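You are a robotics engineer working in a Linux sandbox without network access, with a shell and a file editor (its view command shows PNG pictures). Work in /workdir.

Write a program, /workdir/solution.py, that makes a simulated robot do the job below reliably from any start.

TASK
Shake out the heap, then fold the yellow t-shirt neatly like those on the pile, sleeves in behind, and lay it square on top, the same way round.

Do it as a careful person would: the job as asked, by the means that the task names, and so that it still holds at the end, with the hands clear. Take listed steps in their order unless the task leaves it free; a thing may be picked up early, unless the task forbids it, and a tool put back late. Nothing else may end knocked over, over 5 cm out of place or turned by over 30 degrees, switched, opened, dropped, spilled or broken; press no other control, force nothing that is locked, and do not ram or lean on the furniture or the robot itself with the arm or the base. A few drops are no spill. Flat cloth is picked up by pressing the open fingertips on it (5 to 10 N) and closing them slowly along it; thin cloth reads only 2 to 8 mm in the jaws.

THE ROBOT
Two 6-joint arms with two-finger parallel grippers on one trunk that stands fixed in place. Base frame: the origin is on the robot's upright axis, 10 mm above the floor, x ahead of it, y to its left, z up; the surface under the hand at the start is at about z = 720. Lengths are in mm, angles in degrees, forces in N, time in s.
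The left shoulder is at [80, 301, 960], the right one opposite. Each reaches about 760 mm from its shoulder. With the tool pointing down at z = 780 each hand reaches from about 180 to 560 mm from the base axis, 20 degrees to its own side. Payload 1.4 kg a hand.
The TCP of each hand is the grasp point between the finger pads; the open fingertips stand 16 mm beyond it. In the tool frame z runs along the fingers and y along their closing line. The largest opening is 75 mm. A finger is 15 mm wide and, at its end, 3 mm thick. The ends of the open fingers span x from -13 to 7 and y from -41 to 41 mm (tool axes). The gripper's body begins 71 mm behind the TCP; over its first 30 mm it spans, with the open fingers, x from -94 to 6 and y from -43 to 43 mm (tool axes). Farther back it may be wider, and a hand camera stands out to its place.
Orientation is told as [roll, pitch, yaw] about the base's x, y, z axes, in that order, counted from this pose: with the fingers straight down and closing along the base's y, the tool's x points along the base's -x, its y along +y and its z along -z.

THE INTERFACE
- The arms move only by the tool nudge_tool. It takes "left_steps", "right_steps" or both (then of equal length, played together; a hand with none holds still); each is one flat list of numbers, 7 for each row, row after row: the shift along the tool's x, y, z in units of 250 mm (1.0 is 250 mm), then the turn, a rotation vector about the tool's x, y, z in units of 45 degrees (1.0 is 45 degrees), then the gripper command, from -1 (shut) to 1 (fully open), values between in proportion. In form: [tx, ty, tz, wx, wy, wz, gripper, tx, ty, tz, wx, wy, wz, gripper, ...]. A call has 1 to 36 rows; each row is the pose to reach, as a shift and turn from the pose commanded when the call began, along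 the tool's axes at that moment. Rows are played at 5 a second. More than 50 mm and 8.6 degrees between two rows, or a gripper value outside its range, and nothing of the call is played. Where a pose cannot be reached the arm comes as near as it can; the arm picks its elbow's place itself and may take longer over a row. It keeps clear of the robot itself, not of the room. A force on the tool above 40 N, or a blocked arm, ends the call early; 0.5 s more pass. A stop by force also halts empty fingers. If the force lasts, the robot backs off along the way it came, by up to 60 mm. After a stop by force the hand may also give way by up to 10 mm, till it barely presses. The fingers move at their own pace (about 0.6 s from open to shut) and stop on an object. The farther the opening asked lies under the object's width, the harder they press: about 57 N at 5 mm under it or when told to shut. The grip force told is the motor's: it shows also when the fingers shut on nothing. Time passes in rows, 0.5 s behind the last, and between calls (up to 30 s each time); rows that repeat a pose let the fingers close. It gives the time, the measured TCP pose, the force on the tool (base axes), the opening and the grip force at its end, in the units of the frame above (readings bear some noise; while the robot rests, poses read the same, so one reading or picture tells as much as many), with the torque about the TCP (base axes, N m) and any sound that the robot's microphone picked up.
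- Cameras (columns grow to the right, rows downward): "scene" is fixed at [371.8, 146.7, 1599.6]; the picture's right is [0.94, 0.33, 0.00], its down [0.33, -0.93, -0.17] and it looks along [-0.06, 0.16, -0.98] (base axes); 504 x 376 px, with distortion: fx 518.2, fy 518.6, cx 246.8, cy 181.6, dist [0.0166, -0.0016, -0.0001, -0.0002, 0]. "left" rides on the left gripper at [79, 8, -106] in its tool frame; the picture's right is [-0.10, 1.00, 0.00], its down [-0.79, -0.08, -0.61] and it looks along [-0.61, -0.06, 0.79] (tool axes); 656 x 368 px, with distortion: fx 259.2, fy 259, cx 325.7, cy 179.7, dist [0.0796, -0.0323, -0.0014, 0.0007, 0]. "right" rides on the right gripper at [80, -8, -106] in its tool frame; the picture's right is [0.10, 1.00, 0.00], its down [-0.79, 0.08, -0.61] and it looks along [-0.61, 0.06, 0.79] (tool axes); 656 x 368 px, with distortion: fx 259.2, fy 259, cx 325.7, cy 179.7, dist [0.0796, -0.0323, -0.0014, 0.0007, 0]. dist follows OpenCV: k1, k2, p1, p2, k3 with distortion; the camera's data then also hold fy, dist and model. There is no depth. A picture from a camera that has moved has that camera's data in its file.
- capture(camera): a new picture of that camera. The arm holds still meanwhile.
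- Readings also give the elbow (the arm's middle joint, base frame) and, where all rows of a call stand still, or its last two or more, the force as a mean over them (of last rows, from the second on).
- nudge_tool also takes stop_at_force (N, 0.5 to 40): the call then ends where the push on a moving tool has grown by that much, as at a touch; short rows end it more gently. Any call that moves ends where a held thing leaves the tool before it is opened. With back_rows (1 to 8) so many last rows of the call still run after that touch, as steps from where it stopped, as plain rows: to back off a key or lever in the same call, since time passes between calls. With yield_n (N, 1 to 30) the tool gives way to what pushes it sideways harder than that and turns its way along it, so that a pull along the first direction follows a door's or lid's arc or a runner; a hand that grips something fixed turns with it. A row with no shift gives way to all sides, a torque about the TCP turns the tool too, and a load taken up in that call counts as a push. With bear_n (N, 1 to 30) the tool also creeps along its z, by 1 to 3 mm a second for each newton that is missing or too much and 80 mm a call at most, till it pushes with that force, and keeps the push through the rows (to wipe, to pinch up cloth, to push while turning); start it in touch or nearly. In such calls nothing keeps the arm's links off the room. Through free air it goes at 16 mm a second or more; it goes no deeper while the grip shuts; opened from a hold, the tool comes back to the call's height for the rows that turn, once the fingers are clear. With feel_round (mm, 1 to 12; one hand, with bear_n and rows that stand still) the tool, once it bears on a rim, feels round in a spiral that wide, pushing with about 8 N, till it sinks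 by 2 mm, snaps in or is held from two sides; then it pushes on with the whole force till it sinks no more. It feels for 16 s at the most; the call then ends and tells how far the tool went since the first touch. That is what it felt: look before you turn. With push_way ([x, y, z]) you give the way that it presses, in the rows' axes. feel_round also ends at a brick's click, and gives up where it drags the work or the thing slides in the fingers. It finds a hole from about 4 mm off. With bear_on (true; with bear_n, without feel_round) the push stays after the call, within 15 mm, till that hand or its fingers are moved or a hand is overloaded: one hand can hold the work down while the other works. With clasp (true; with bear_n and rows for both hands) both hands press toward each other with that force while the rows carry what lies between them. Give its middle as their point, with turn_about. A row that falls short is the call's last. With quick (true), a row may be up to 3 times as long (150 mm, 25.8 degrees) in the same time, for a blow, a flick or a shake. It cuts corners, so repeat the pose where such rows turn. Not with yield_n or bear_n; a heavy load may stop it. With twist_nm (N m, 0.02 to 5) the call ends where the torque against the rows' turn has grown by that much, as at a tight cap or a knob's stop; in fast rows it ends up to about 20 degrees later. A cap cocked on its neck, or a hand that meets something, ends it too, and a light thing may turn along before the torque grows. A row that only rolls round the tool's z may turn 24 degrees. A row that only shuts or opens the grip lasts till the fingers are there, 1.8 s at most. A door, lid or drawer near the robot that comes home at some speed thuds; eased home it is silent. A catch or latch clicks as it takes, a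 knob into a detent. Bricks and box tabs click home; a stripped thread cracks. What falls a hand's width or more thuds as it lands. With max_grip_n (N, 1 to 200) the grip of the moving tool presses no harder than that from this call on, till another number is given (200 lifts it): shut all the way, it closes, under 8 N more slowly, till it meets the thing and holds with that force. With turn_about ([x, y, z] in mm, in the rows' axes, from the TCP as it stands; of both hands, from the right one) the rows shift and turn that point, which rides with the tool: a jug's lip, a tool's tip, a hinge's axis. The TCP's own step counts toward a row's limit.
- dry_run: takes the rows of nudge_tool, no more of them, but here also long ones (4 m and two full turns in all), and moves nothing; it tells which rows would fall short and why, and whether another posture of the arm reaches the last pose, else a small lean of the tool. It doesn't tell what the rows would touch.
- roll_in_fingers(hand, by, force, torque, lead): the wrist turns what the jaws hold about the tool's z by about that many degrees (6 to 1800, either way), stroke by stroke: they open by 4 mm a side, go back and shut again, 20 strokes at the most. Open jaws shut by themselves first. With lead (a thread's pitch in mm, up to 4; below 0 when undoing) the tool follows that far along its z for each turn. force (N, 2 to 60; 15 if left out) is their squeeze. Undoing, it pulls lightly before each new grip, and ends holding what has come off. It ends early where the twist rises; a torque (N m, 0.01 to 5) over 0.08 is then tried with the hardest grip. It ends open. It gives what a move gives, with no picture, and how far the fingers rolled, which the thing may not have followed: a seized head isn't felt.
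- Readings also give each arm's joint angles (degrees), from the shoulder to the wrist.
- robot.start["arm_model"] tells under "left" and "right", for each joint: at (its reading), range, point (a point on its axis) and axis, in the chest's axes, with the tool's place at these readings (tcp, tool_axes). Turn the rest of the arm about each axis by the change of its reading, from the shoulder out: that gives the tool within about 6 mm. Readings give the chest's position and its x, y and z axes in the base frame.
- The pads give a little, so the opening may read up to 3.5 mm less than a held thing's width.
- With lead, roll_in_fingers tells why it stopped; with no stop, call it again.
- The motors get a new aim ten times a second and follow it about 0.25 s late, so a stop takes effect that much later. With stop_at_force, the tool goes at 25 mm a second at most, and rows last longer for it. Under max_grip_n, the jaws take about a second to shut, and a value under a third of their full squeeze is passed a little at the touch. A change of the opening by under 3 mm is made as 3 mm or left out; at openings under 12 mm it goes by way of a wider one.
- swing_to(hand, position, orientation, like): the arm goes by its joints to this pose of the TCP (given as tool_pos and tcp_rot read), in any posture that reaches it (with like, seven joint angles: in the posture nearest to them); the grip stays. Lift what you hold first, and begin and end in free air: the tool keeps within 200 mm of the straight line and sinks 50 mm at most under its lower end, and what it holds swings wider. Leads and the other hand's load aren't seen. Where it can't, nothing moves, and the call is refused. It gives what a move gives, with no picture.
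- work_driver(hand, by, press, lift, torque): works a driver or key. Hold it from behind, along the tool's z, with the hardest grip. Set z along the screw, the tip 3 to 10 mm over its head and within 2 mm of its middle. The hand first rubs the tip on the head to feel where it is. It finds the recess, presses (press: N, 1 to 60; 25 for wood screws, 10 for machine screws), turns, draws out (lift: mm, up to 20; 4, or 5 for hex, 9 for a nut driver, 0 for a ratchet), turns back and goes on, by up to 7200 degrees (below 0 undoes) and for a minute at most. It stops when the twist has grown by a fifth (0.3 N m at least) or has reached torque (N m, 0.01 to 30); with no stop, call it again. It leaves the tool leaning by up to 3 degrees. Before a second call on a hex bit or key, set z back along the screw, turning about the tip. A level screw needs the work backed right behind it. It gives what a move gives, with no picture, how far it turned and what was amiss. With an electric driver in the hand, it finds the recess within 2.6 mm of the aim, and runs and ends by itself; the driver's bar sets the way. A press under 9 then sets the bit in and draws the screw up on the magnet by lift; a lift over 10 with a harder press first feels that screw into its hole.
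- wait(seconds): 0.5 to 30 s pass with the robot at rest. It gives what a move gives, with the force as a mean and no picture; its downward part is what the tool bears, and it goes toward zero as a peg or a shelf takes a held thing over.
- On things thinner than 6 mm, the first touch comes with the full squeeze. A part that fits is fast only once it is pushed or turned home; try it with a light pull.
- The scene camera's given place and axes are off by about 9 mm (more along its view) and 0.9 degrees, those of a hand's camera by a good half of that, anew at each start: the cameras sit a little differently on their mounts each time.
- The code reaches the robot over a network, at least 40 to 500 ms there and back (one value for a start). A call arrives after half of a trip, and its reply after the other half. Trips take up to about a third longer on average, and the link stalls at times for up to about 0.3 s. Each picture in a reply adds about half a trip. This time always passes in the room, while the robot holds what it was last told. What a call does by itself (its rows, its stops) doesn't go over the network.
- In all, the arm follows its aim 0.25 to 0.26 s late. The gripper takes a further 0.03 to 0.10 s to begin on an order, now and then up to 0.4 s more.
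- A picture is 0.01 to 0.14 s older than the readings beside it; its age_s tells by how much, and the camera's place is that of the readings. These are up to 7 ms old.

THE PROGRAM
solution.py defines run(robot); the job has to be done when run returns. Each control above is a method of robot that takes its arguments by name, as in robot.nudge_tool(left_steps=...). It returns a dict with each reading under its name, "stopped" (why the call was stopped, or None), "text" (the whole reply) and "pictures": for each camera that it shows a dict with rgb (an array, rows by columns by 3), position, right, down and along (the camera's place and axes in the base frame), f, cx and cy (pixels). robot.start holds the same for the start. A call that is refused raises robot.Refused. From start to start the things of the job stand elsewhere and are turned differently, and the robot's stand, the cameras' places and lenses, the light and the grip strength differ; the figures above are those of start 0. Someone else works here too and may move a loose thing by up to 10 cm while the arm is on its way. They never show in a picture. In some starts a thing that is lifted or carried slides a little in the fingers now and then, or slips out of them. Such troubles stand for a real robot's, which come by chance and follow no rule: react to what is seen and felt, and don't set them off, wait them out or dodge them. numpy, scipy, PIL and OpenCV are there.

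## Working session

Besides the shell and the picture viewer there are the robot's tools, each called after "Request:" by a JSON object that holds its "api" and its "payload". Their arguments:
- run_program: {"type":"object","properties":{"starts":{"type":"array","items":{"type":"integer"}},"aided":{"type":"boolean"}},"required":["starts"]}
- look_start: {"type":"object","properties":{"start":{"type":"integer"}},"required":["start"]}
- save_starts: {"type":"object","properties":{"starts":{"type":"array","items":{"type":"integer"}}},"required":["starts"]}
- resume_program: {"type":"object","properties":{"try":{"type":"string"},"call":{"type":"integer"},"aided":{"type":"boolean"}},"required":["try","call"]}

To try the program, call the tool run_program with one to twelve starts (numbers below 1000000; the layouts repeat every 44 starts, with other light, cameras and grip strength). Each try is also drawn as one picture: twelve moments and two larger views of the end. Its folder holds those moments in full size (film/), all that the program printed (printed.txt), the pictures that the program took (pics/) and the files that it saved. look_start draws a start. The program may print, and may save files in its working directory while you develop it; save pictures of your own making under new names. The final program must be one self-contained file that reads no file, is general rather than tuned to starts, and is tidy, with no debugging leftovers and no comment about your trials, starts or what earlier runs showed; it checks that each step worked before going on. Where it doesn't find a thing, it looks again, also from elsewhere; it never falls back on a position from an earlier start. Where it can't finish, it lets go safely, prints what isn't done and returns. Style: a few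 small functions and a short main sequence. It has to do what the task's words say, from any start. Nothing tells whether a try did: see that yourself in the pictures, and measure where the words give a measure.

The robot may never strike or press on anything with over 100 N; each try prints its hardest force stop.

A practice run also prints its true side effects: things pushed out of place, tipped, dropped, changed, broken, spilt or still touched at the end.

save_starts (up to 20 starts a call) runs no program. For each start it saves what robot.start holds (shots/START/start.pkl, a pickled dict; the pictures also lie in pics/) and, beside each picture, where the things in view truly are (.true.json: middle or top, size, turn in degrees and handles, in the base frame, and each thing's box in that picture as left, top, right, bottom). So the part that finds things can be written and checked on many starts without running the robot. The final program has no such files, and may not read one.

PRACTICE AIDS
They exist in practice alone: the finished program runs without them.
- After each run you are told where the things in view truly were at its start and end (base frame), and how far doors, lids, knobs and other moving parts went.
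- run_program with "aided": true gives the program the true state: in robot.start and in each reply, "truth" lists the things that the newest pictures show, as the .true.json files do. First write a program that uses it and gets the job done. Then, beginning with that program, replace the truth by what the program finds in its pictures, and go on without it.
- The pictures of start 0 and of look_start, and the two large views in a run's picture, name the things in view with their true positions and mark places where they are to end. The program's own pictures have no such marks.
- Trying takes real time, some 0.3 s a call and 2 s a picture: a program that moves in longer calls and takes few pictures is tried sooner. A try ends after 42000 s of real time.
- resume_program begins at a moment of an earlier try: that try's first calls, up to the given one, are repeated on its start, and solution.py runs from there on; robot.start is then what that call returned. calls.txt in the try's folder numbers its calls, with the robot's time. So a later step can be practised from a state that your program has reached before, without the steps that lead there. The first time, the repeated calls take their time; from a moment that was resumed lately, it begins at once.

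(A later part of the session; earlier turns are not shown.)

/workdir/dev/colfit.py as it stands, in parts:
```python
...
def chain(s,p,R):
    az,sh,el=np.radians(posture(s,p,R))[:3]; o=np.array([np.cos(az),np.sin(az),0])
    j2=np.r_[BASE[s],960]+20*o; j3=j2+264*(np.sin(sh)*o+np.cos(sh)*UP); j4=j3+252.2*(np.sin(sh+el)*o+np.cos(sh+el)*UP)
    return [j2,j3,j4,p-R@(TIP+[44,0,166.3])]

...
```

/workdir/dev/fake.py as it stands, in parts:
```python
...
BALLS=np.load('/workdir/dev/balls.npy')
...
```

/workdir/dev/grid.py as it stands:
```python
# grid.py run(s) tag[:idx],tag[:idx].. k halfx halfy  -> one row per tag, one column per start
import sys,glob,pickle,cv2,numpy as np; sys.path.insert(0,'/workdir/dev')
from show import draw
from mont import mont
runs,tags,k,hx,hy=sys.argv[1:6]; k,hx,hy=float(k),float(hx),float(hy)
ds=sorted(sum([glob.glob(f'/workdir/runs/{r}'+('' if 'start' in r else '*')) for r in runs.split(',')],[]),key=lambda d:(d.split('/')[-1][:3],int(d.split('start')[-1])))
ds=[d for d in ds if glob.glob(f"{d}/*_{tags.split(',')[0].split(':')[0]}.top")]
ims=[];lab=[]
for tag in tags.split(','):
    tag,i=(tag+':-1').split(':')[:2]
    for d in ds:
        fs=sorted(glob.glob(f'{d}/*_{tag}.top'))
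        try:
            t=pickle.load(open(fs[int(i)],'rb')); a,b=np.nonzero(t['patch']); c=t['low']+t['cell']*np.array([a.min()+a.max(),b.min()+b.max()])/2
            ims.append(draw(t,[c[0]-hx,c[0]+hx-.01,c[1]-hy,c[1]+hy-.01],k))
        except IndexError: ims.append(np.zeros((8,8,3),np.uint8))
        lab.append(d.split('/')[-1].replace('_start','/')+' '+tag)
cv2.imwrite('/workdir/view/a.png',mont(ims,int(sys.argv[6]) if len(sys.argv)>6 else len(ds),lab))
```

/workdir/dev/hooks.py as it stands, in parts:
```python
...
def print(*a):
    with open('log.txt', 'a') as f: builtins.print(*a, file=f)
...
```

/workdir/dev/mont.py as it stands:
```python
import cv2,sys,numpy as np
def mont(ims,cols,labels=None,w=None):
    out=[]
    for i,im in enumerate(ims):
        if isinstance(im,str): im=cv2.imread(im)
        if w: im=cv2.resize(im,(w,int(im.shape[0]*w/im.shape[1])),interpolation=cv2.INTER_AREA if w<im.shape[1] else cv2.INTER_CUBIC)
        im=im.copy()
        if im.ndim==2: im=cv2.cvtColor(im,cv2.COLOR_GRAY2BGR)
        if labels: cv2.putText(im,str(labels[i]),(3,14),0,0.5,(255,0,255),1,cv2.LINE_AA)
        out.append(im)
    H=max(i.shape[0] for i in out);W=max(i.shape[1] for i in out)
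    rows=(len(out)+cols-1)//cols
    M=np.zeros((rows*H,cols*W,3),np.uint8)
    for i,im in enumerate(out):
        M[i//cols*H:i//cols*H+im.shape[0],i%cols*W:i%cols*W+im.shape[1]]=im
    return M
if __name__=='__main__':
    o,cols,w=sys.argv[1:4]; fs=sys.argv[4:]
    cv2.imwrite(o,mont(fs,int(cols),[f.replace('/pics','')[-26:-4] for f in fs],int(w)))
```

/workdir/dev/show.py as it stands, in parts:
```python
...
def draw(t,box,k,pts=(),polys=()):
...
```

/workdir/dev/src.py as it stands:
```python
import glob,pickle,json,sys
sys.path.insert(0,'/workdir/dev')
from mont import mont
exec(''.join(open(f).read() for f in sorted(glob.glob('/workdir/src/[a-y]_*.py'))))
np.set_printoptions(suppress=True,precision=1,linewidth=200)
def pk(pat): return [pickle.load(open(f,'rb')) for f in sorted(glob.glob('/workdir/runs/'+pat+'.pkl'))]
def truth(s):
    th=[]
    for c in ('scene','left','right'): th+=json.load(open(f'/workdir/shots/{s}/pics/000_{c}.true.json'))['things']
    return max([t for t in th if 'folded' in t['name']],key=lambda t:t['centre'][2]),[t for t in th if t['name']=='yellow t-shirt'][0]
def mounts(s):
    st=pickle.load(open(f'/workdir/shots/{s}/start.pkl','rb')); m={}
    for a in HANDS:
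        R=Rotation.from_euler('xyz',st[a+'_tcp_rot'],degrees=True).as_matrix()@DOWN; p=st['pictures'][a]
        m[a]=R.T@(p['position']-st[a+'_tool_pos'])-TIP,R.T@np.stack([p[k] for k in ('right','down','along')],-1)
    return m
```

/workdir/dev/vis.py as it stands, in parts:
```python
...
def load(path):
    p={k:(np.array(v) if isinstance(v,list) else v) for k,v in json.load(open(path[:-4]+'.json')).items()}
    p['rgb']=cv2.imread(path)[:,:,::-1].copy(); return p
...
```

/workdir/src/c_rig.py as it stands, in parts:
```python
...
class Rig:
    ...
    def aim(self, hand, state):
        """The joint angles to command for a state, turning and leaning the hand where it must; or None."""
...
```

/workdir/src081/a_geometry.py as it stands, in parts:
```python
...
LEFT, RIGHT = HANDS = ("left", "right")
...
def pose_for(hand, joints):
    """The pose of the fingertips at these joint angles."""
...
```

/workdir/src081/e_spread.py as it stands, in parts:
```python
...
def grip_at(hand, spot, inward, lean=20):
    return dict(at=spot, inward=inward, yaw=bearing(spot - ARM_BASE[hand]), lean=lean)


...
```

View /workdir/view/a.png

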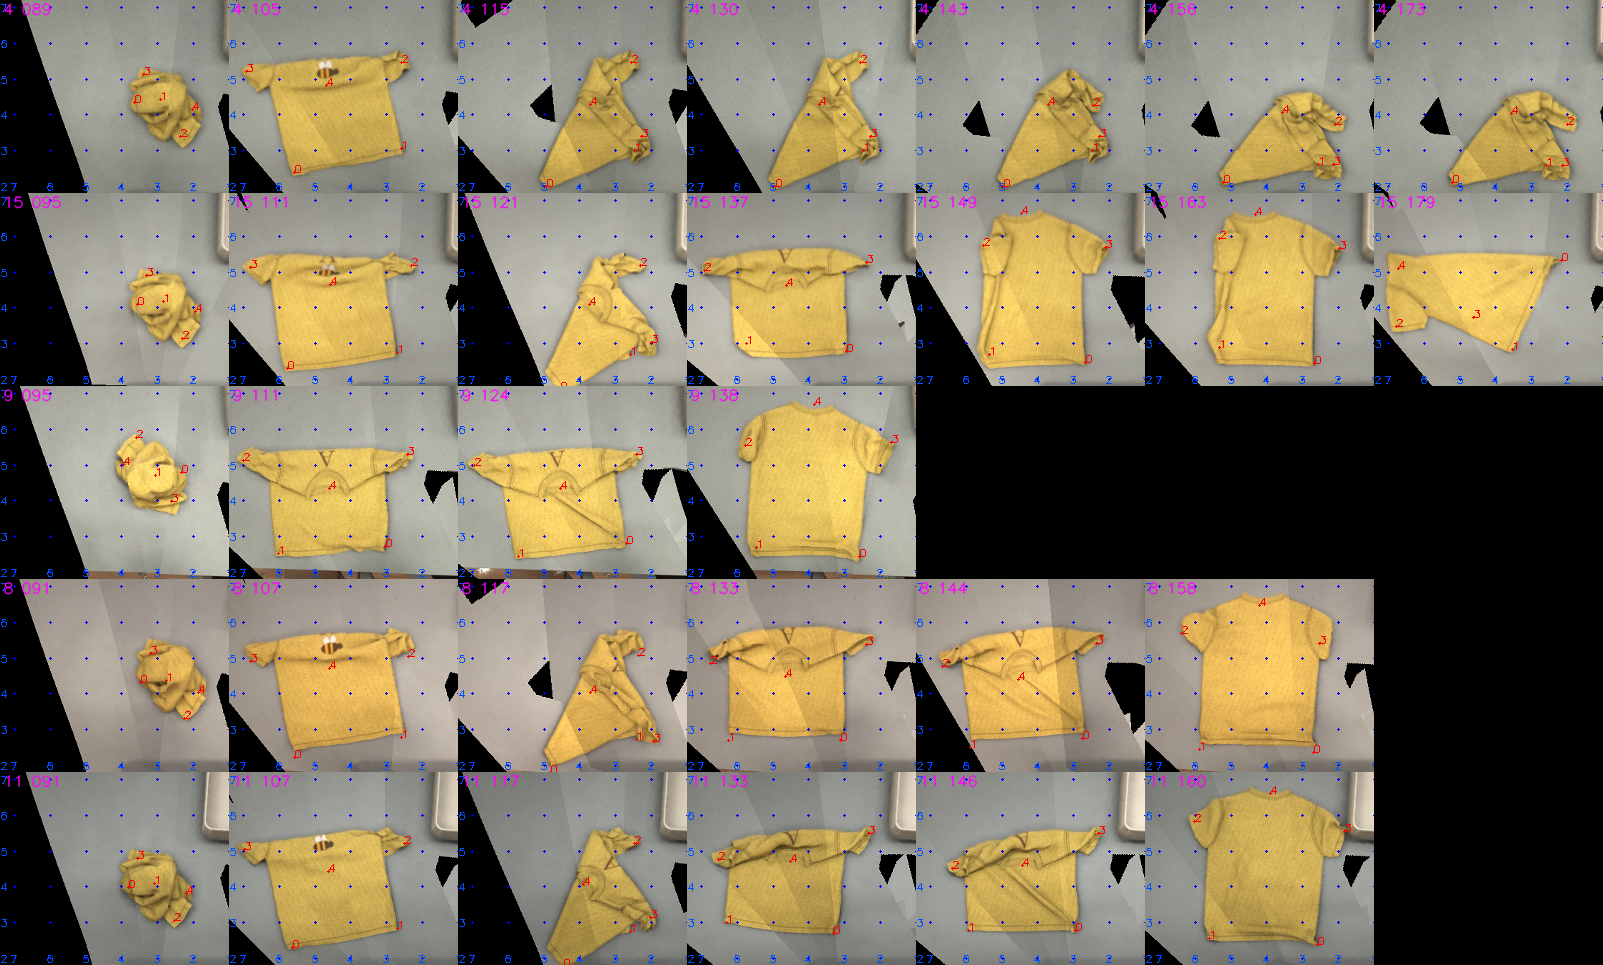

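```bash
cd /workdir && for d in runs/08[12]*; do echo "${d#runs/}: $(grep -h -E '^opened|^spread' $d/log.txt | tail -n +3 | sed -e 's/spread.*\] -\?[0-9]* //' -e 's/opened //' | tr '\n' ';')"; done; grep -B6 -A1 "left the tool" runs/082_start9/log.txt | head -9 | cut -c1-260; grep -E "^strip" runs/082_start14/log.txt; grep -m1 "meet the other" runs/082_start4/log.txt | cut -c100-500; cat dev/colfit.py | tail -22
```

```text
081_start0: 0.679;True 272 100 [296. 298.];0.922;True 264 90 [268. 292.];0.03;False 160 88 [414. 312.];0.164;False 173 79 [382. 290.];0.182;False 75 65 [200. 626.];0.229;False 232 80 [240. 362.];
081_start1: 0.672;True 269 95 [260. 316.];0.662;True 262 93 [290. 332.];0.915;
081_start10: 0.64;True 281 96 [300. 306.];0.924;
081_start12: 0.208;False 118 66 [346. 250.];0.637;True 273 94 [286. 316.];0.915;
081_start13: 0.013;False 198 60 [352. 244.];0.657;True 275 94 [278. 316.];0.942;
081_start16: 0.689;True 269 94 [276. 318.];0.932;
081_start18: 0.7;True 280 93 [286. 306.];0.943;
081_start2: 0.663;True 272 96 [290. 312.];0.919;
081_start3: 0.684;True 276 99 [290. 294.];0.591;True 282 93 [314. 322.];0.917;
081_start5: 
081_start7: 0.697;True 277 94 [292. 320.];0.947;
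081_start9: 0.597;True 270 87 [278. 336.];0.604;True 261 94 [294. 302.];0.927;
082_start0: 0.671;True 284 97 [294. 288.];0.651;True 276 92 [314. 310.];0.931;
082_start10: 0.666;True 274 96 [292. 304.];0.938;
082_start11: 0.67;True 274 100 [294. 292.];0.612;True 278 84 [288. 340.];0.578;True 266 90 [298. 312.];0.952;
082_start14: 0.641;True 284 92 [284. 304.];0.934;
082_start15: 0.713;True 277 98 [280. 294.];0.671;True 260 88 [290. 316.];0.832;True 248 92 [264. 288.];0.827;False 234 89 [256. 290.];0.52;False 313 80 [298. 366.];0.492;False 318 75 [290. 366.];
082_start17: 0.684;True 276 99 [294. 290.];0.649;True 281 96 [328. 310.];0.933;
082_start19: 0.611;True 272 93 [304. 326.];0.929;
082_start4: 0.693;True 278 102 [306. 276.];0.359;False 274 108 [302. 226.];0.393;False 275 108 [302. 224.];0.344;False 299 94 [246. 210.];0.396;False 295 94 [244. 212.];0.345;False 293 94 [242. 212.];
082_start5: 0.688;True 275 101 [310. 278.];0.629;True 284 92 [306. 310.];0.944;
082_start6: 0.684;True 278 99 [294. 282.];0.682;True 279 95 [298. 314.];0.951;
082_start8: 0.695;True 276 99 [308. 274.];0.663;True 284 89 [306. 322.];0.648;True 281 94 [310. 290.];0.935;
082_start9: 0.651;True 271 94 [282. 324.];0.652;True 273 95 [286. 294.];0.942;
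[181 t=272 w=1409] L [447 427 348] l-18 e[ 1 -7  2] g75.0 
[183 t=274 w=1411] L [467 301 348] l-18 e[-2 -7  1] g75.0 
[184] survey sides area 91684 print 0.000 ([[268, 419], [271, 449], [554, 620], [573, 439], [671, 402]], 0.61, 28)
turn in [534. 614.] [260.6 200.9] [305.    1.6] 45
[185 t=277 w=1413] L [530 630  54] l27 e[-5  6  2] g44.0 
[186 t=281 w=1470] L [529 615  12] l24 e[-5  1 -5] g1.0 
[187 t=284 w=1520] L [549 499  86] l9 e[-10  93  65] g0.0 stopped in row 8 (left hand): the held thing left the tool; the commanded pose is now the measured one
Traceback (most recent call last):
--
strip [453.4 427.1] -6 [423.2 204.7]
strip [473.8 335.6] 8 [391.5 197.5]
strip [476.  319.9] 2 [393.2 193.5]
strip [479.1 315.1] 4 [388.7 194.6]
strip [478.8 313.8] 4 [389.  193.1]
strip [478.8 313.4] 4 [388.7 191.8]
eft hand out of reach, approached as far as the arm can: row 10 (row 10: the arm would meet the other arm; short by 14.0 mm and 1.0 degrees)
    j3,j4,j5=A[:,5],A[:,6],A[:,7]
    C=np.concatenate([C,np.stack([j5,j4,j4*.75+j3*.25,(j4+j3)/2,j4*.25+j3*.75,j3],1)],1)
    return C,np.r_[T[:,3],x[-5],x[-4],x[-3],x[-2],x[-2],x[-1]]
def balls2(x,A,sg):
    C,r=balls(x[:-2],A,sg); j2,j4,j5=A[:,4],A[:,6],A[:,7]
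    n=np.cross(UP,j5-j2); n/=np.linalg.norm(n,axis=1)[:,None]; ax=np.cross(j5-j4,n)/74
    return np.concatenate([C,(j5+ax*x[-2])[:,None]],1),np.r_[r,x[-1]]
x0=np.r_[x0,40,30]
def gap(x,S):
    (A,r),(B,_)=balls2(x,S[:,0],1),balls2(x,S[:,1],-1)
    return (np.linalg.norm(A[:,:,None]-B[:,None],axis=-1)-r[:,None]-r).reshape(len(A),-1).min(1)
def clearance(L,R):
    x=np.load('/workdir/dev/balls.npy')
    P=[(np.array(v[:3],float)+[0,0,730],frames(*v[3:])) for v in (L,R)]
    return gap(x,np.array([[np.vstack([p,R.T,chain(s,p,R)]) for s,(p,R) in zip(SIDES,P)]]))[0]
if __name__=='__main__':
  g=gap(x0,S).reshape(-1,4).min(1); keep=abs(g-20)<70; S2=S[np.repeat(keep,4)]; Y2=Y[keep]
  def res(x):
    g=gap(x,S2).reshape(-1,4).min(1); return np.r_[np.sqrt(2*np.logaddexp(0,np.where(Y2,-g,g)/3)),(x-x0)/15]
  x=least_squares(res,x0,loss='soft_l1',f_scale=3,max_nfev=60).x
  g=gap(x,S).reshape(-1,4).min(1); print(x[:-7].reshape(-1,4),x[-7:]); print(np.percentile(g[Y==0],[75,90,95,99,100]),np.percentile(g[Y==1],[0,.5,1,2,5,10]),((g>0)==Y).mean())
  np.save('dev/balls.npy',x)
```

```bash
cd /workdir && ls runs/081_start12/film runs/082_start11/ | grep -v "pkl\|json\|_left\|_right\|\.top" | tr '\n' ' '; python3 - <<'E'
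import cv2,glob,json,pickle
f=sorted(glob.glob('runs/081_start12/*_end.top'))[-1]; t=pickle.load(open(f,'rb')); print(t['shirt']); print(t['pile'])
im=cv2.imread('runs/081_start12/film.png'); print(im.shape)
E
```

```text
runs/081_start12/film: 00_0s.png 01_21s.png 02_38s.png 03_60s.png 04_81s.png 05_101s.png 06_134s.png 07_158s.png 08_196s.png 09_246s.png 10_293s.png 11_349s.png  runs/082_start11/: 241_over_scene.png calls.txt film film.png log.txt pics printed.txt rig107.pk rig133.pk rig146.pk rig160.pk rig200.pk rig212.pk rig223.pk rig231.pk rig249.pk rig84.pk rig91.pk solution.py {'name': 'yellow t-shirt', 'centre': [339.0, 48.0, 781.0], 'corners': [[225.0, 18.0, 774.0], [404.0, -78.0, 770.0], [462.0, 92.0, 767.0], [300.0, 160.0, 782.0]], 'top_z': 817.0, 'own_corners': [[412.0, 66.0, 782.0], [350.0, -4.0, 794.0], [356.0, 33.0, 774.0], [372.0, -3.0, 793.0]], 'lies_open': 0.24, 'neck': [431.0, 6.0, 764.0]}
{'name': 'folded yellow t-shirt', 'centre': [362.0, 49.0, 752.0], 'size': [189.0, 229.0, 21.0], 'yaw': -116.0, 'tilt': 0, 'foot_top_z': [741.0, 762.0]}
(1000, 1280, 3)
```

View /workdir/runs/081_start12/film.png

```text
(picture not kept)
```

```bash
cd /workdir && grep -h -E "own|^TRUE" runs/082_start{5,6,8,10,11,17}/log.txt | cut -c1-200; python3 - <<'E'
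import cv2,glob,json,numpy as np,sys
sys.path.insert(0,'dev'); from mont import mont
ims=[];lab=[]
for f in sorted(glob.glob('runs/082*/*over_scene.png')):
    d=json.load(open(f[:-3]+'json')); c=np.array(d['shirt']['centre'])-d['position']; z=c@d['along']
    u,v=d['cx']+d['f']*(c@d['right'])/z,d['cy']+d['f']*(c@d['down'])/z
    ims.append(cv2.resize(cv2.getRectSubPix(cv2.imread(f),(200,200),(u,v)),None,fx=1.6,fy=1.6,interpolation=cv2.INTER_CUBIC)); lab.append(f[5:16])
cv2.imwrite('view/b.png',mont(ims,4,lab))
E
python3 dev/grid.py 082_start5,082_start10,082_start11,082_start14,082_start17 sides,near,across 1.3 220 140 15;  python3 dev/grid.py 082_start5,082_start10,082_start11,082_start14,082_start17 sides,near,across 1.3 220 130 8
```

```text
[240] own [[423, -27, 802], [407, -211, 832], [391, -122, 826], [400, -132, 834], [443, -92, 789]] open 0.25 top 144
TRUE corners [[-110, 96], [-86, -96], [76, -116], [88, 108]] own [[69, 72, 7], [30, -106, -17], [17, -21, 14], [24, -30, 18], [98, 10, 2]] top 46.0 0.31
[219] own [[469, -9, 867], [454, -163, 852], [424, -85, 832], [391, -140, 856], [487, -111, 793]] open 0.25 top 158
TRUE corners [[-114, 48], [-88, -121], [92, -123], [45, 116]] own [[53, 69, 15], [46, -101, 9], [11, -19, 12], [-20, -80, 17], [99, -35, 2]] top 45.0 0.29
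[251] own [[356, 6, 809], [382, -184, 810], [331, -122, 801], [309, -136, 819], [409, -74, 776]] open 0.25 top 150
TRUE corners [[-90, 104], [-105, -89], [61, -116], [109, 48]] own [[65, 80, 19], [16, -94, -8], [-11, -17, 4], [-39, -25, 14], [90, -3, 1]] top 50.0 0.29
[206] own [[405, 29, 824], [484, -145, 799], [440, -93, 830], [420, -88, 817], [464, -33, 800]] open 0.27 top 155
TRUE corners [[-105, 90], [-87, -94], [87, -116], [77, 106]] own [[53, 86, 10], [54, -94, -5], [17, -39, 18], [10, -26, 14], [89, 2, 2]] top 45.0 0.3
[241] own [[365, -47, 803], [368, -192, 824], [324, -126, 813], [331, -132, 836], [397, -106, 774]] open 0.25 top 148
TRUE corners [[-92, -109], [100, -98], [95, 81], [-87, 97]] own [[44, 46, 11], [53, -104, 0], [5, -30, 7], [10, -44, 22], [91, -7, 1]] top 44.0 0.29
[237] own [[396, -121, 822], [431, -308, 807], [366, -267, 826], [359, -242, 832], [438, -214, 787]] open 0.27 top 152
TRUE corners [[-111, 92], [-101, -83], [84, -112], [61, 108]] own [[55, 80, 10], [53, -98, -21], [-9, -57, 11], [-11, -31, 19], [83, -21, 2]] top 45.0 0.3
```

View /workdir/view/b.png

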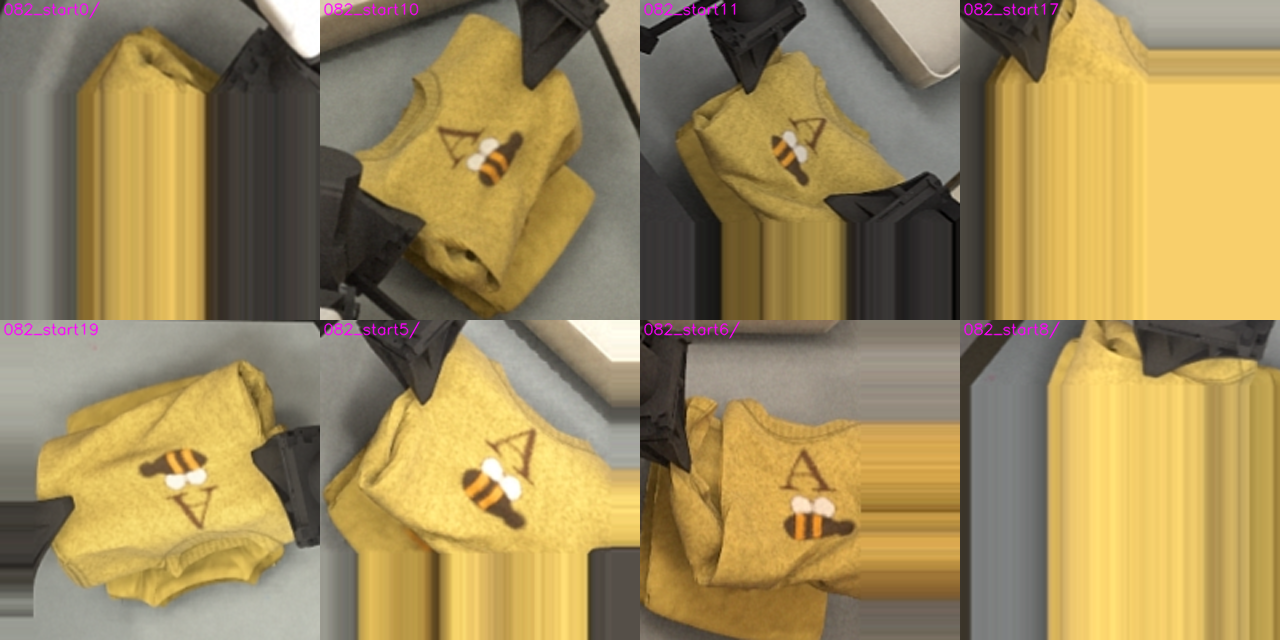

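View /workdir/view/a.png

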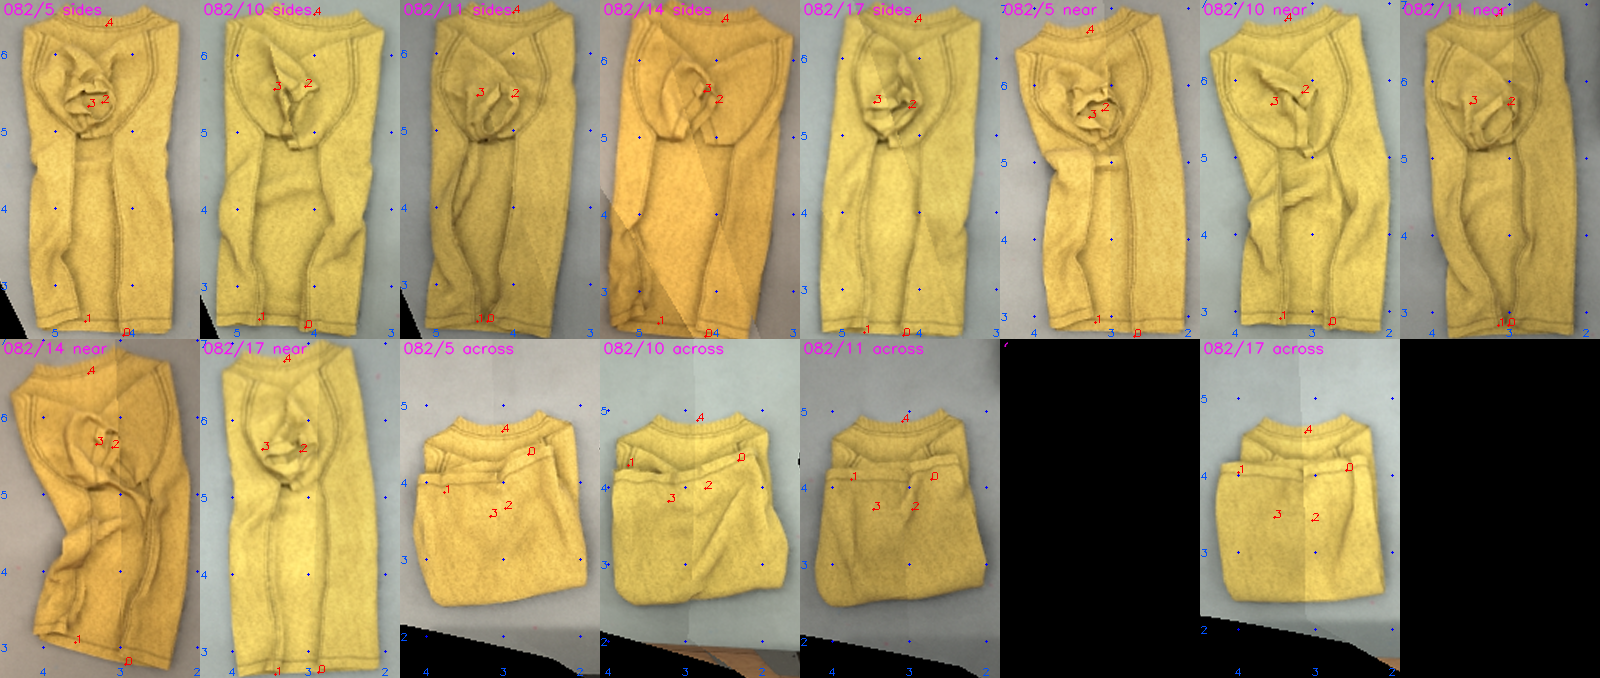

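```bash
cd /workdir && grep -h -E "^cuff|survey s(leeves|ides)" runs/082_start{0,5,6,8,17}/log.txt | sed -e 's/area.*\]\], //' | tr '\n' ';' | tr -s ' '; python3 - <<'E'
import sys,glob,pickle,cv2,numpy as np; sys.path.insert(0,'/workdir/dev')
from show import draw; from mont import mont
ims=[];lab=[]
for s in (0,5,6,8,10,11,14,17):
    d=f'runs/082_start{s}'; fs=sorted(glob.glob(d+'/*_spread.top'))[-1:]+sorted(glob.glob(d+'/*_sides.top'))
    for f in fs: ims.append(draw(pickle.load(open(f,'rb')),[420,690,170,690],1.5)); lab.append(f[14:-4])
cv2.imwrite('view/a.png',mont(ims,5,lab))
E
```

```text
cuff [ 315.3 -225.8] [248.8 425.9] 0 0.931;cuff [ 315.3 -225.8] [248.8 425.9] 0 0.931;cuff [349.1 174.3] [248.8 425.9] 0 0.931;[156] survey sleeves 0.88, 34);cuff [288. 203.8] [245.2 425.2] 3 0.933;[168] survey sides 0.76, 35);[178] survey sides 0.66, 32);[188] survey sides 0.62, 32);[196] survey sides 0.51, 43);cuff [ 284.5 -190. ] [245.7 426.1] -1 0.944;cuff [ 284.5 -190. ] [245.7 426.1] -1 0.944;cuff [300.3 184.4] [245.7 426.1] -1 0.944;[161] survey sleeves 0.91, 31);cuff [291.2 201.2] [245.7 427.4] 0 0.952;[173] survey sides 0.8, 33);[183] survey sides 0.69, 34);[191] survey sides 0.62, 38);[199] survey sides 0.51, 44);cuff [ 313.1 -191.4] [252.2 429.8] -2 0.951;cuff [ 313.1 -191.4] [252.2 429.8] -2 0.951;cuff [326.7 193.1] [252.2 429.8] -2 0.951;cuff [326.7 193.1] [252.2 429.8] -2 0.951;[157] survey sides 0.77, 47);[167] survey sides 0.67, 47);[175] survey sides 0.56, 45);[183] survey sides 0.49, 47);cuff [ 320.5 -182.3] [257. 428.7] -2 0.935;[170] survey sleeves 0.92, 34);cuff [ 335.1 -187.1] [258.5 427. ] -7 0.942;[182] survey sides 0.83, 33);[192] survey sides 0.69, 36);[200] survey sides 0.6, 37);[208] survey sides 0.5, 58);cuff [ 313.6 -223.8] [252.7 427. ] -2 0.933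;cuff [ 313.6 -223.8] [252.7 427. ] -2 0.933;[164] survey sides 0.79, 42);[174] survey sides 0.69, 33);[184] survey sides 0.6, 32);[194] survey sides 0.52, 39);
```

View /workdir/view/a.png

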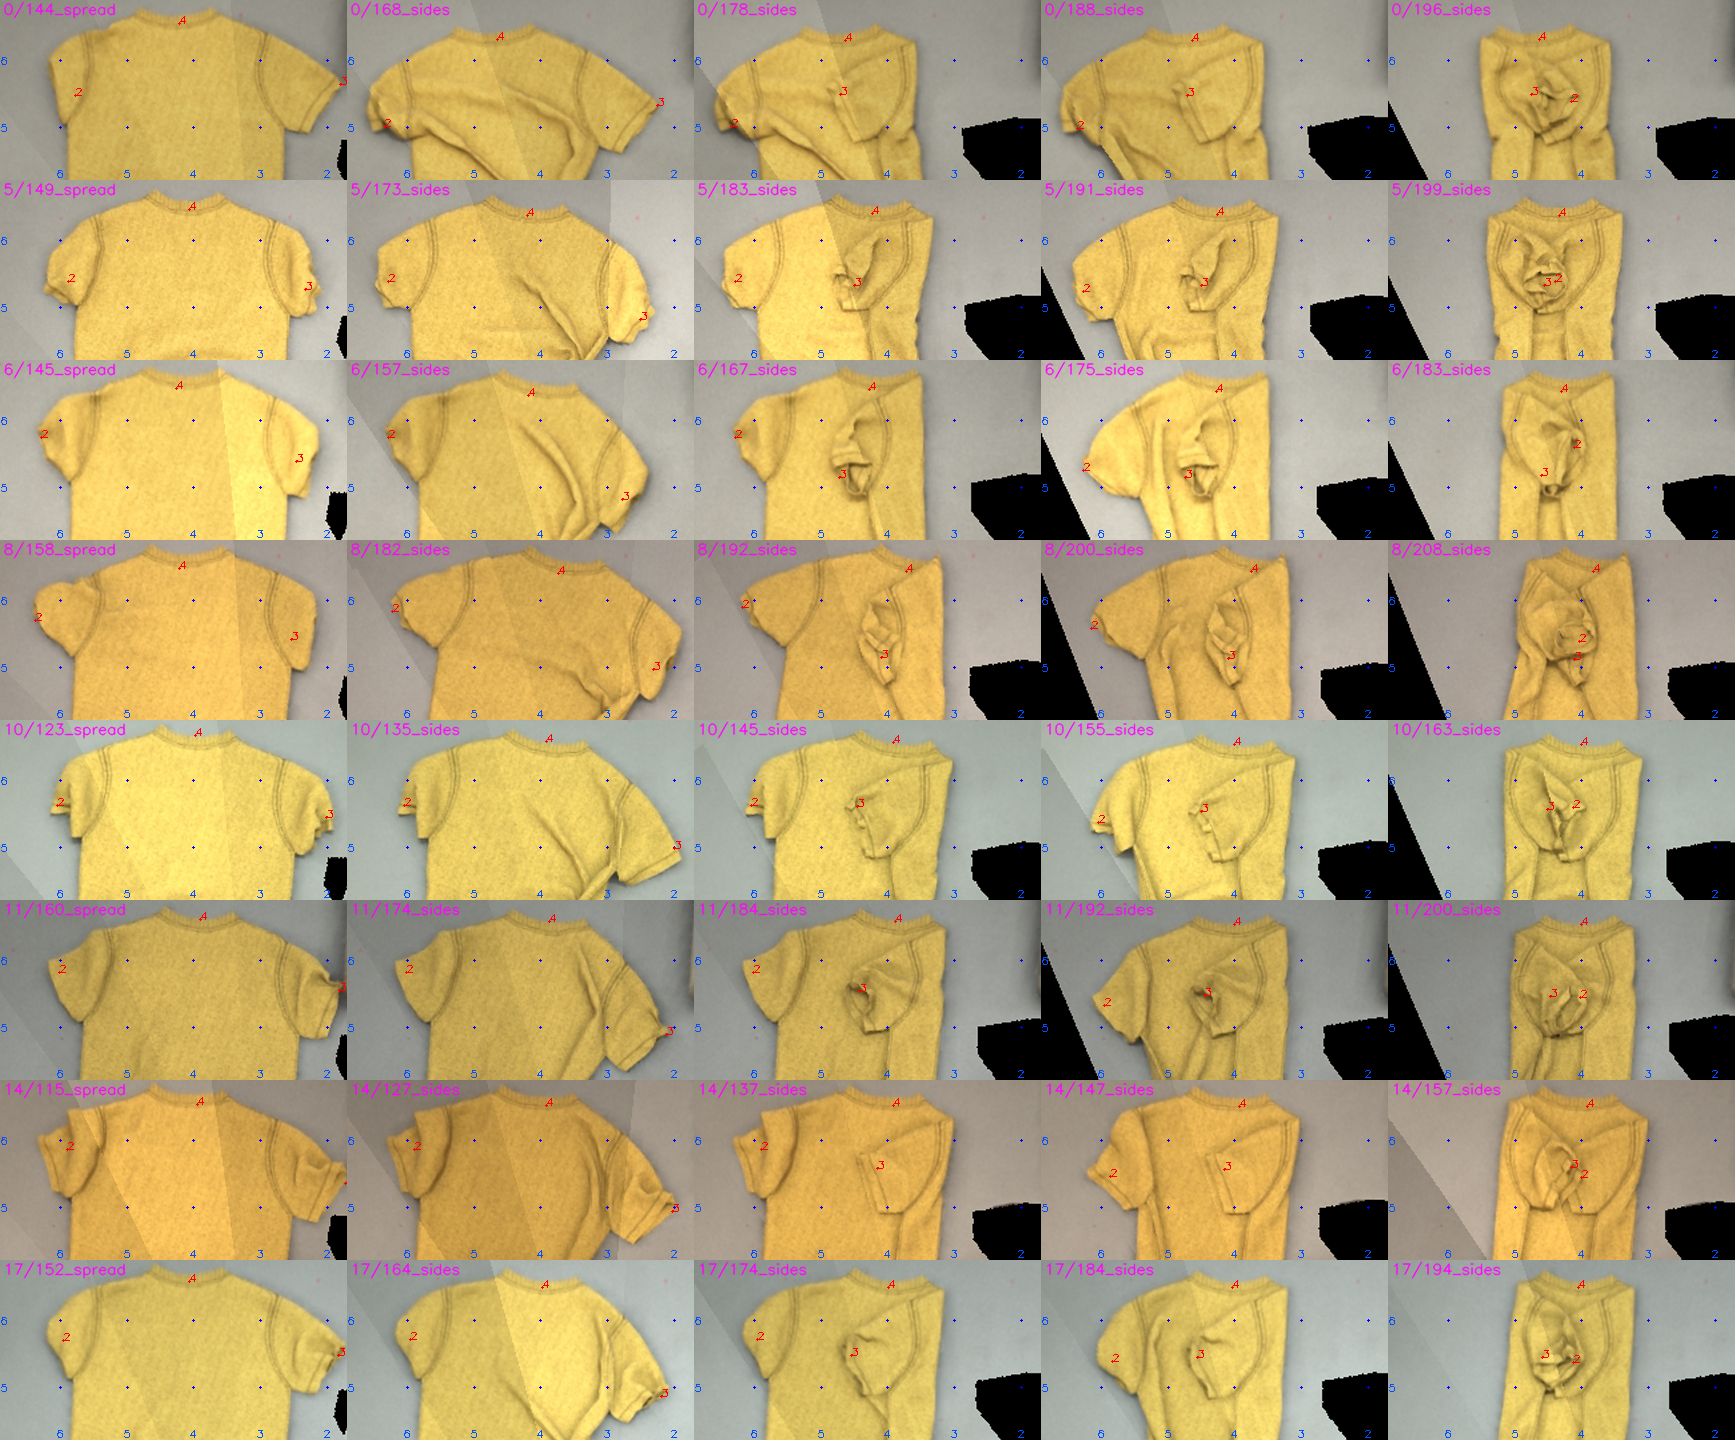

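```bash
cd /workdir && python3 dev/fake.py <<'E'
hands=snap=checkpoint=keep=lambda *a,**k:0
def gap(L,R):
    P=[]
    for a,g in ((LEFT,L),(RIGHT,R)):
        j=rig.aim(a,dict(dict(roll=0,spin=0,grip=28,press=0),**g)); p,A=pose_for(a,j); P.append(np.vstack([p,A.T,CF.chain(a,p,A)]))
    return round(CF.gap(BALLS,np.array([P]))[0])
for r in ((297,214),(315,205),(330,215),(330,190)):
  for ll,ly,rl,ry in ((20,0,28,0),(20,0,36,0),(30,0,28,0),(30,-30,28,0),(20,-30,28,0),(20,0,28,20),(25,-35,34,15)):
    o=[]
    for h in (150,45,0):
        L=dict(grip_at(LEFT,np.array([545.,250]),0,ll),h=h); R=dict(grip_at(RIGHT,np.array(r,float),0,rl),h=h); L['yaw']+=ly; R['yaw']+=ry
        o.append(gap(L,R))
    print(r,ll,ly,rl,ry,o)
E
for s in 0 5 6 8 11 15 17; do grep -h -A1 -E "survey spread area [56]" runs/082_start$s/log.txt | cut -c1-150; done
```

```text
(297, 214) 20 0 28 0 [3, 62, 84]
(297, 214) 20 0 36 0 [13, 69, 92]
(297, 214) 30 0 28 0 [26, 54, 61]
(297, 214) 30 -30 28 0 [36, 72, 79]
(297, 214) 20 -30 28 0 [-2, 58, 82]
(297, 214) 20 0 28 20 [17, 67, 78]
(297, 214) 25 -35 34 15 [37, 84, 95]
(315, 205) 20 0 28 0 [19, 68, 79]
(315, 205) 20 0 36 0 [27, 76, 97]
(315, 205) 30 0 28 0 [27, 43, 50]
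(315, 205) 30 -30 28 0 [40, 63, 69]
(315, 205) 20 -30 28 0 [14, 66, 87]
(315, 205) 20 0 28 20 [29, 61, 67]
(315, 205) 25 -35 34 15 [53, 82, 88]
(330, 215) 20 0 28 0 [21, 58, 64]
(330, 215) 20 0 36 0 [28, 75, 83]
(330, 215) 30 0 28 0 [11, 29, 36]
(330, 215) 30 -30 28 0 [30, 47, 54]
(330, 215) 20 -30 28 0 [19, 62, 72]
(330, 215) 20 0 28 20 [21, 46, 53]
(330, 215) 25 -35 34 15 [47, 66, 72]
(330, 190) 20 0 28 0 [37, 66, 72]
(330, 190) 20 0 36 0 [45, 88, 95]
(330, 190) 30 0 28 0 [25, 41, 47]
(330, 190) 30 -30 28 0 [48, 61, 68]
(330, 190) 20 -30 28 0 [33, 74, 81]
(330, 190) 20 0 28 20 [37, 57, 63]
(330, 190) 25 -35 34 15 [68, 83, 88]
[114] survey spread area 61832 print 0.000 ([[162, 434], [258, 243], [512, 218], [282, 186], [403, 377]], 0.43, 47)
[115 t=146 w=614] L [524 229  47] l20 e[-2 -1 -1] g28.3 R [284 184  44] l27 e[-2 -2 -5] g27.4 
[119] survey spread area 60756 print 0.025 ([[177, 462], [278, 233], [518, 228], [275, 183], [407, 363]], 0.41, 46)
[120 t=138 w=597] L [528 238  41] l19 e[-2  2 -7] g27.4 R [275 180  40] l27 e[-3 -2 -9] g28.0 
[115] survey spread area 63912 print 0.025 ([[162, 478], [259, 257], [509, 243], [262, 192], [417, 364]], 0.43, 48)
[116 t=154 w=619] L [524 234  42] l19 e[-4 -2 -6] g28.3 R [267 168  43] l27 e[-3 -2 -6] g28.4 
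[117] survey spread area 61980 print 0.000 ([[180, 483], [272, 243], [507, 237], [266, 194], [405, 370]], 0.42, 47)
[118 t=132 w=589] L [548 241  43] l19 e[-6 -1 -5] g27.6 R [274 188  55] l28 e[ 0 -4  6] g28.3 
[117] survey spread area 61572 print 0.040 ([[176, 447], [276, 257], [520, 247], [314, 202], [407, 390]], 0.42, 40)
[118 t=144 w=580] L [524 252  47] l19 e[-2  4 -1] g27.5 R [297 196  44] l27 e[-1 -4 -6] g27.8 
[121] survey spread area 62976 print 0.011 ([[172, 455], [268, 257], [519, 229], [302, 199], [410, 374]], 0.43, 47)
[122 t=147 w=596] L [513 231  38] l19 e[ -3  -1 -11] g27.9 R [280 191  44] l27 e[ 2 -7 -6] g28.4 
[122] survey spread area 61228 print 0.027 ([[165, 444], [263, 247], [513, 234], [285, 206], [401, 372]], 0.42, 52)
[123 t=152 w=611] L [519 238  39] l18 e[-7 -2 -9] g28.1 R [278 191  44] l27 e[-2 -5 -5] g28.1 
```

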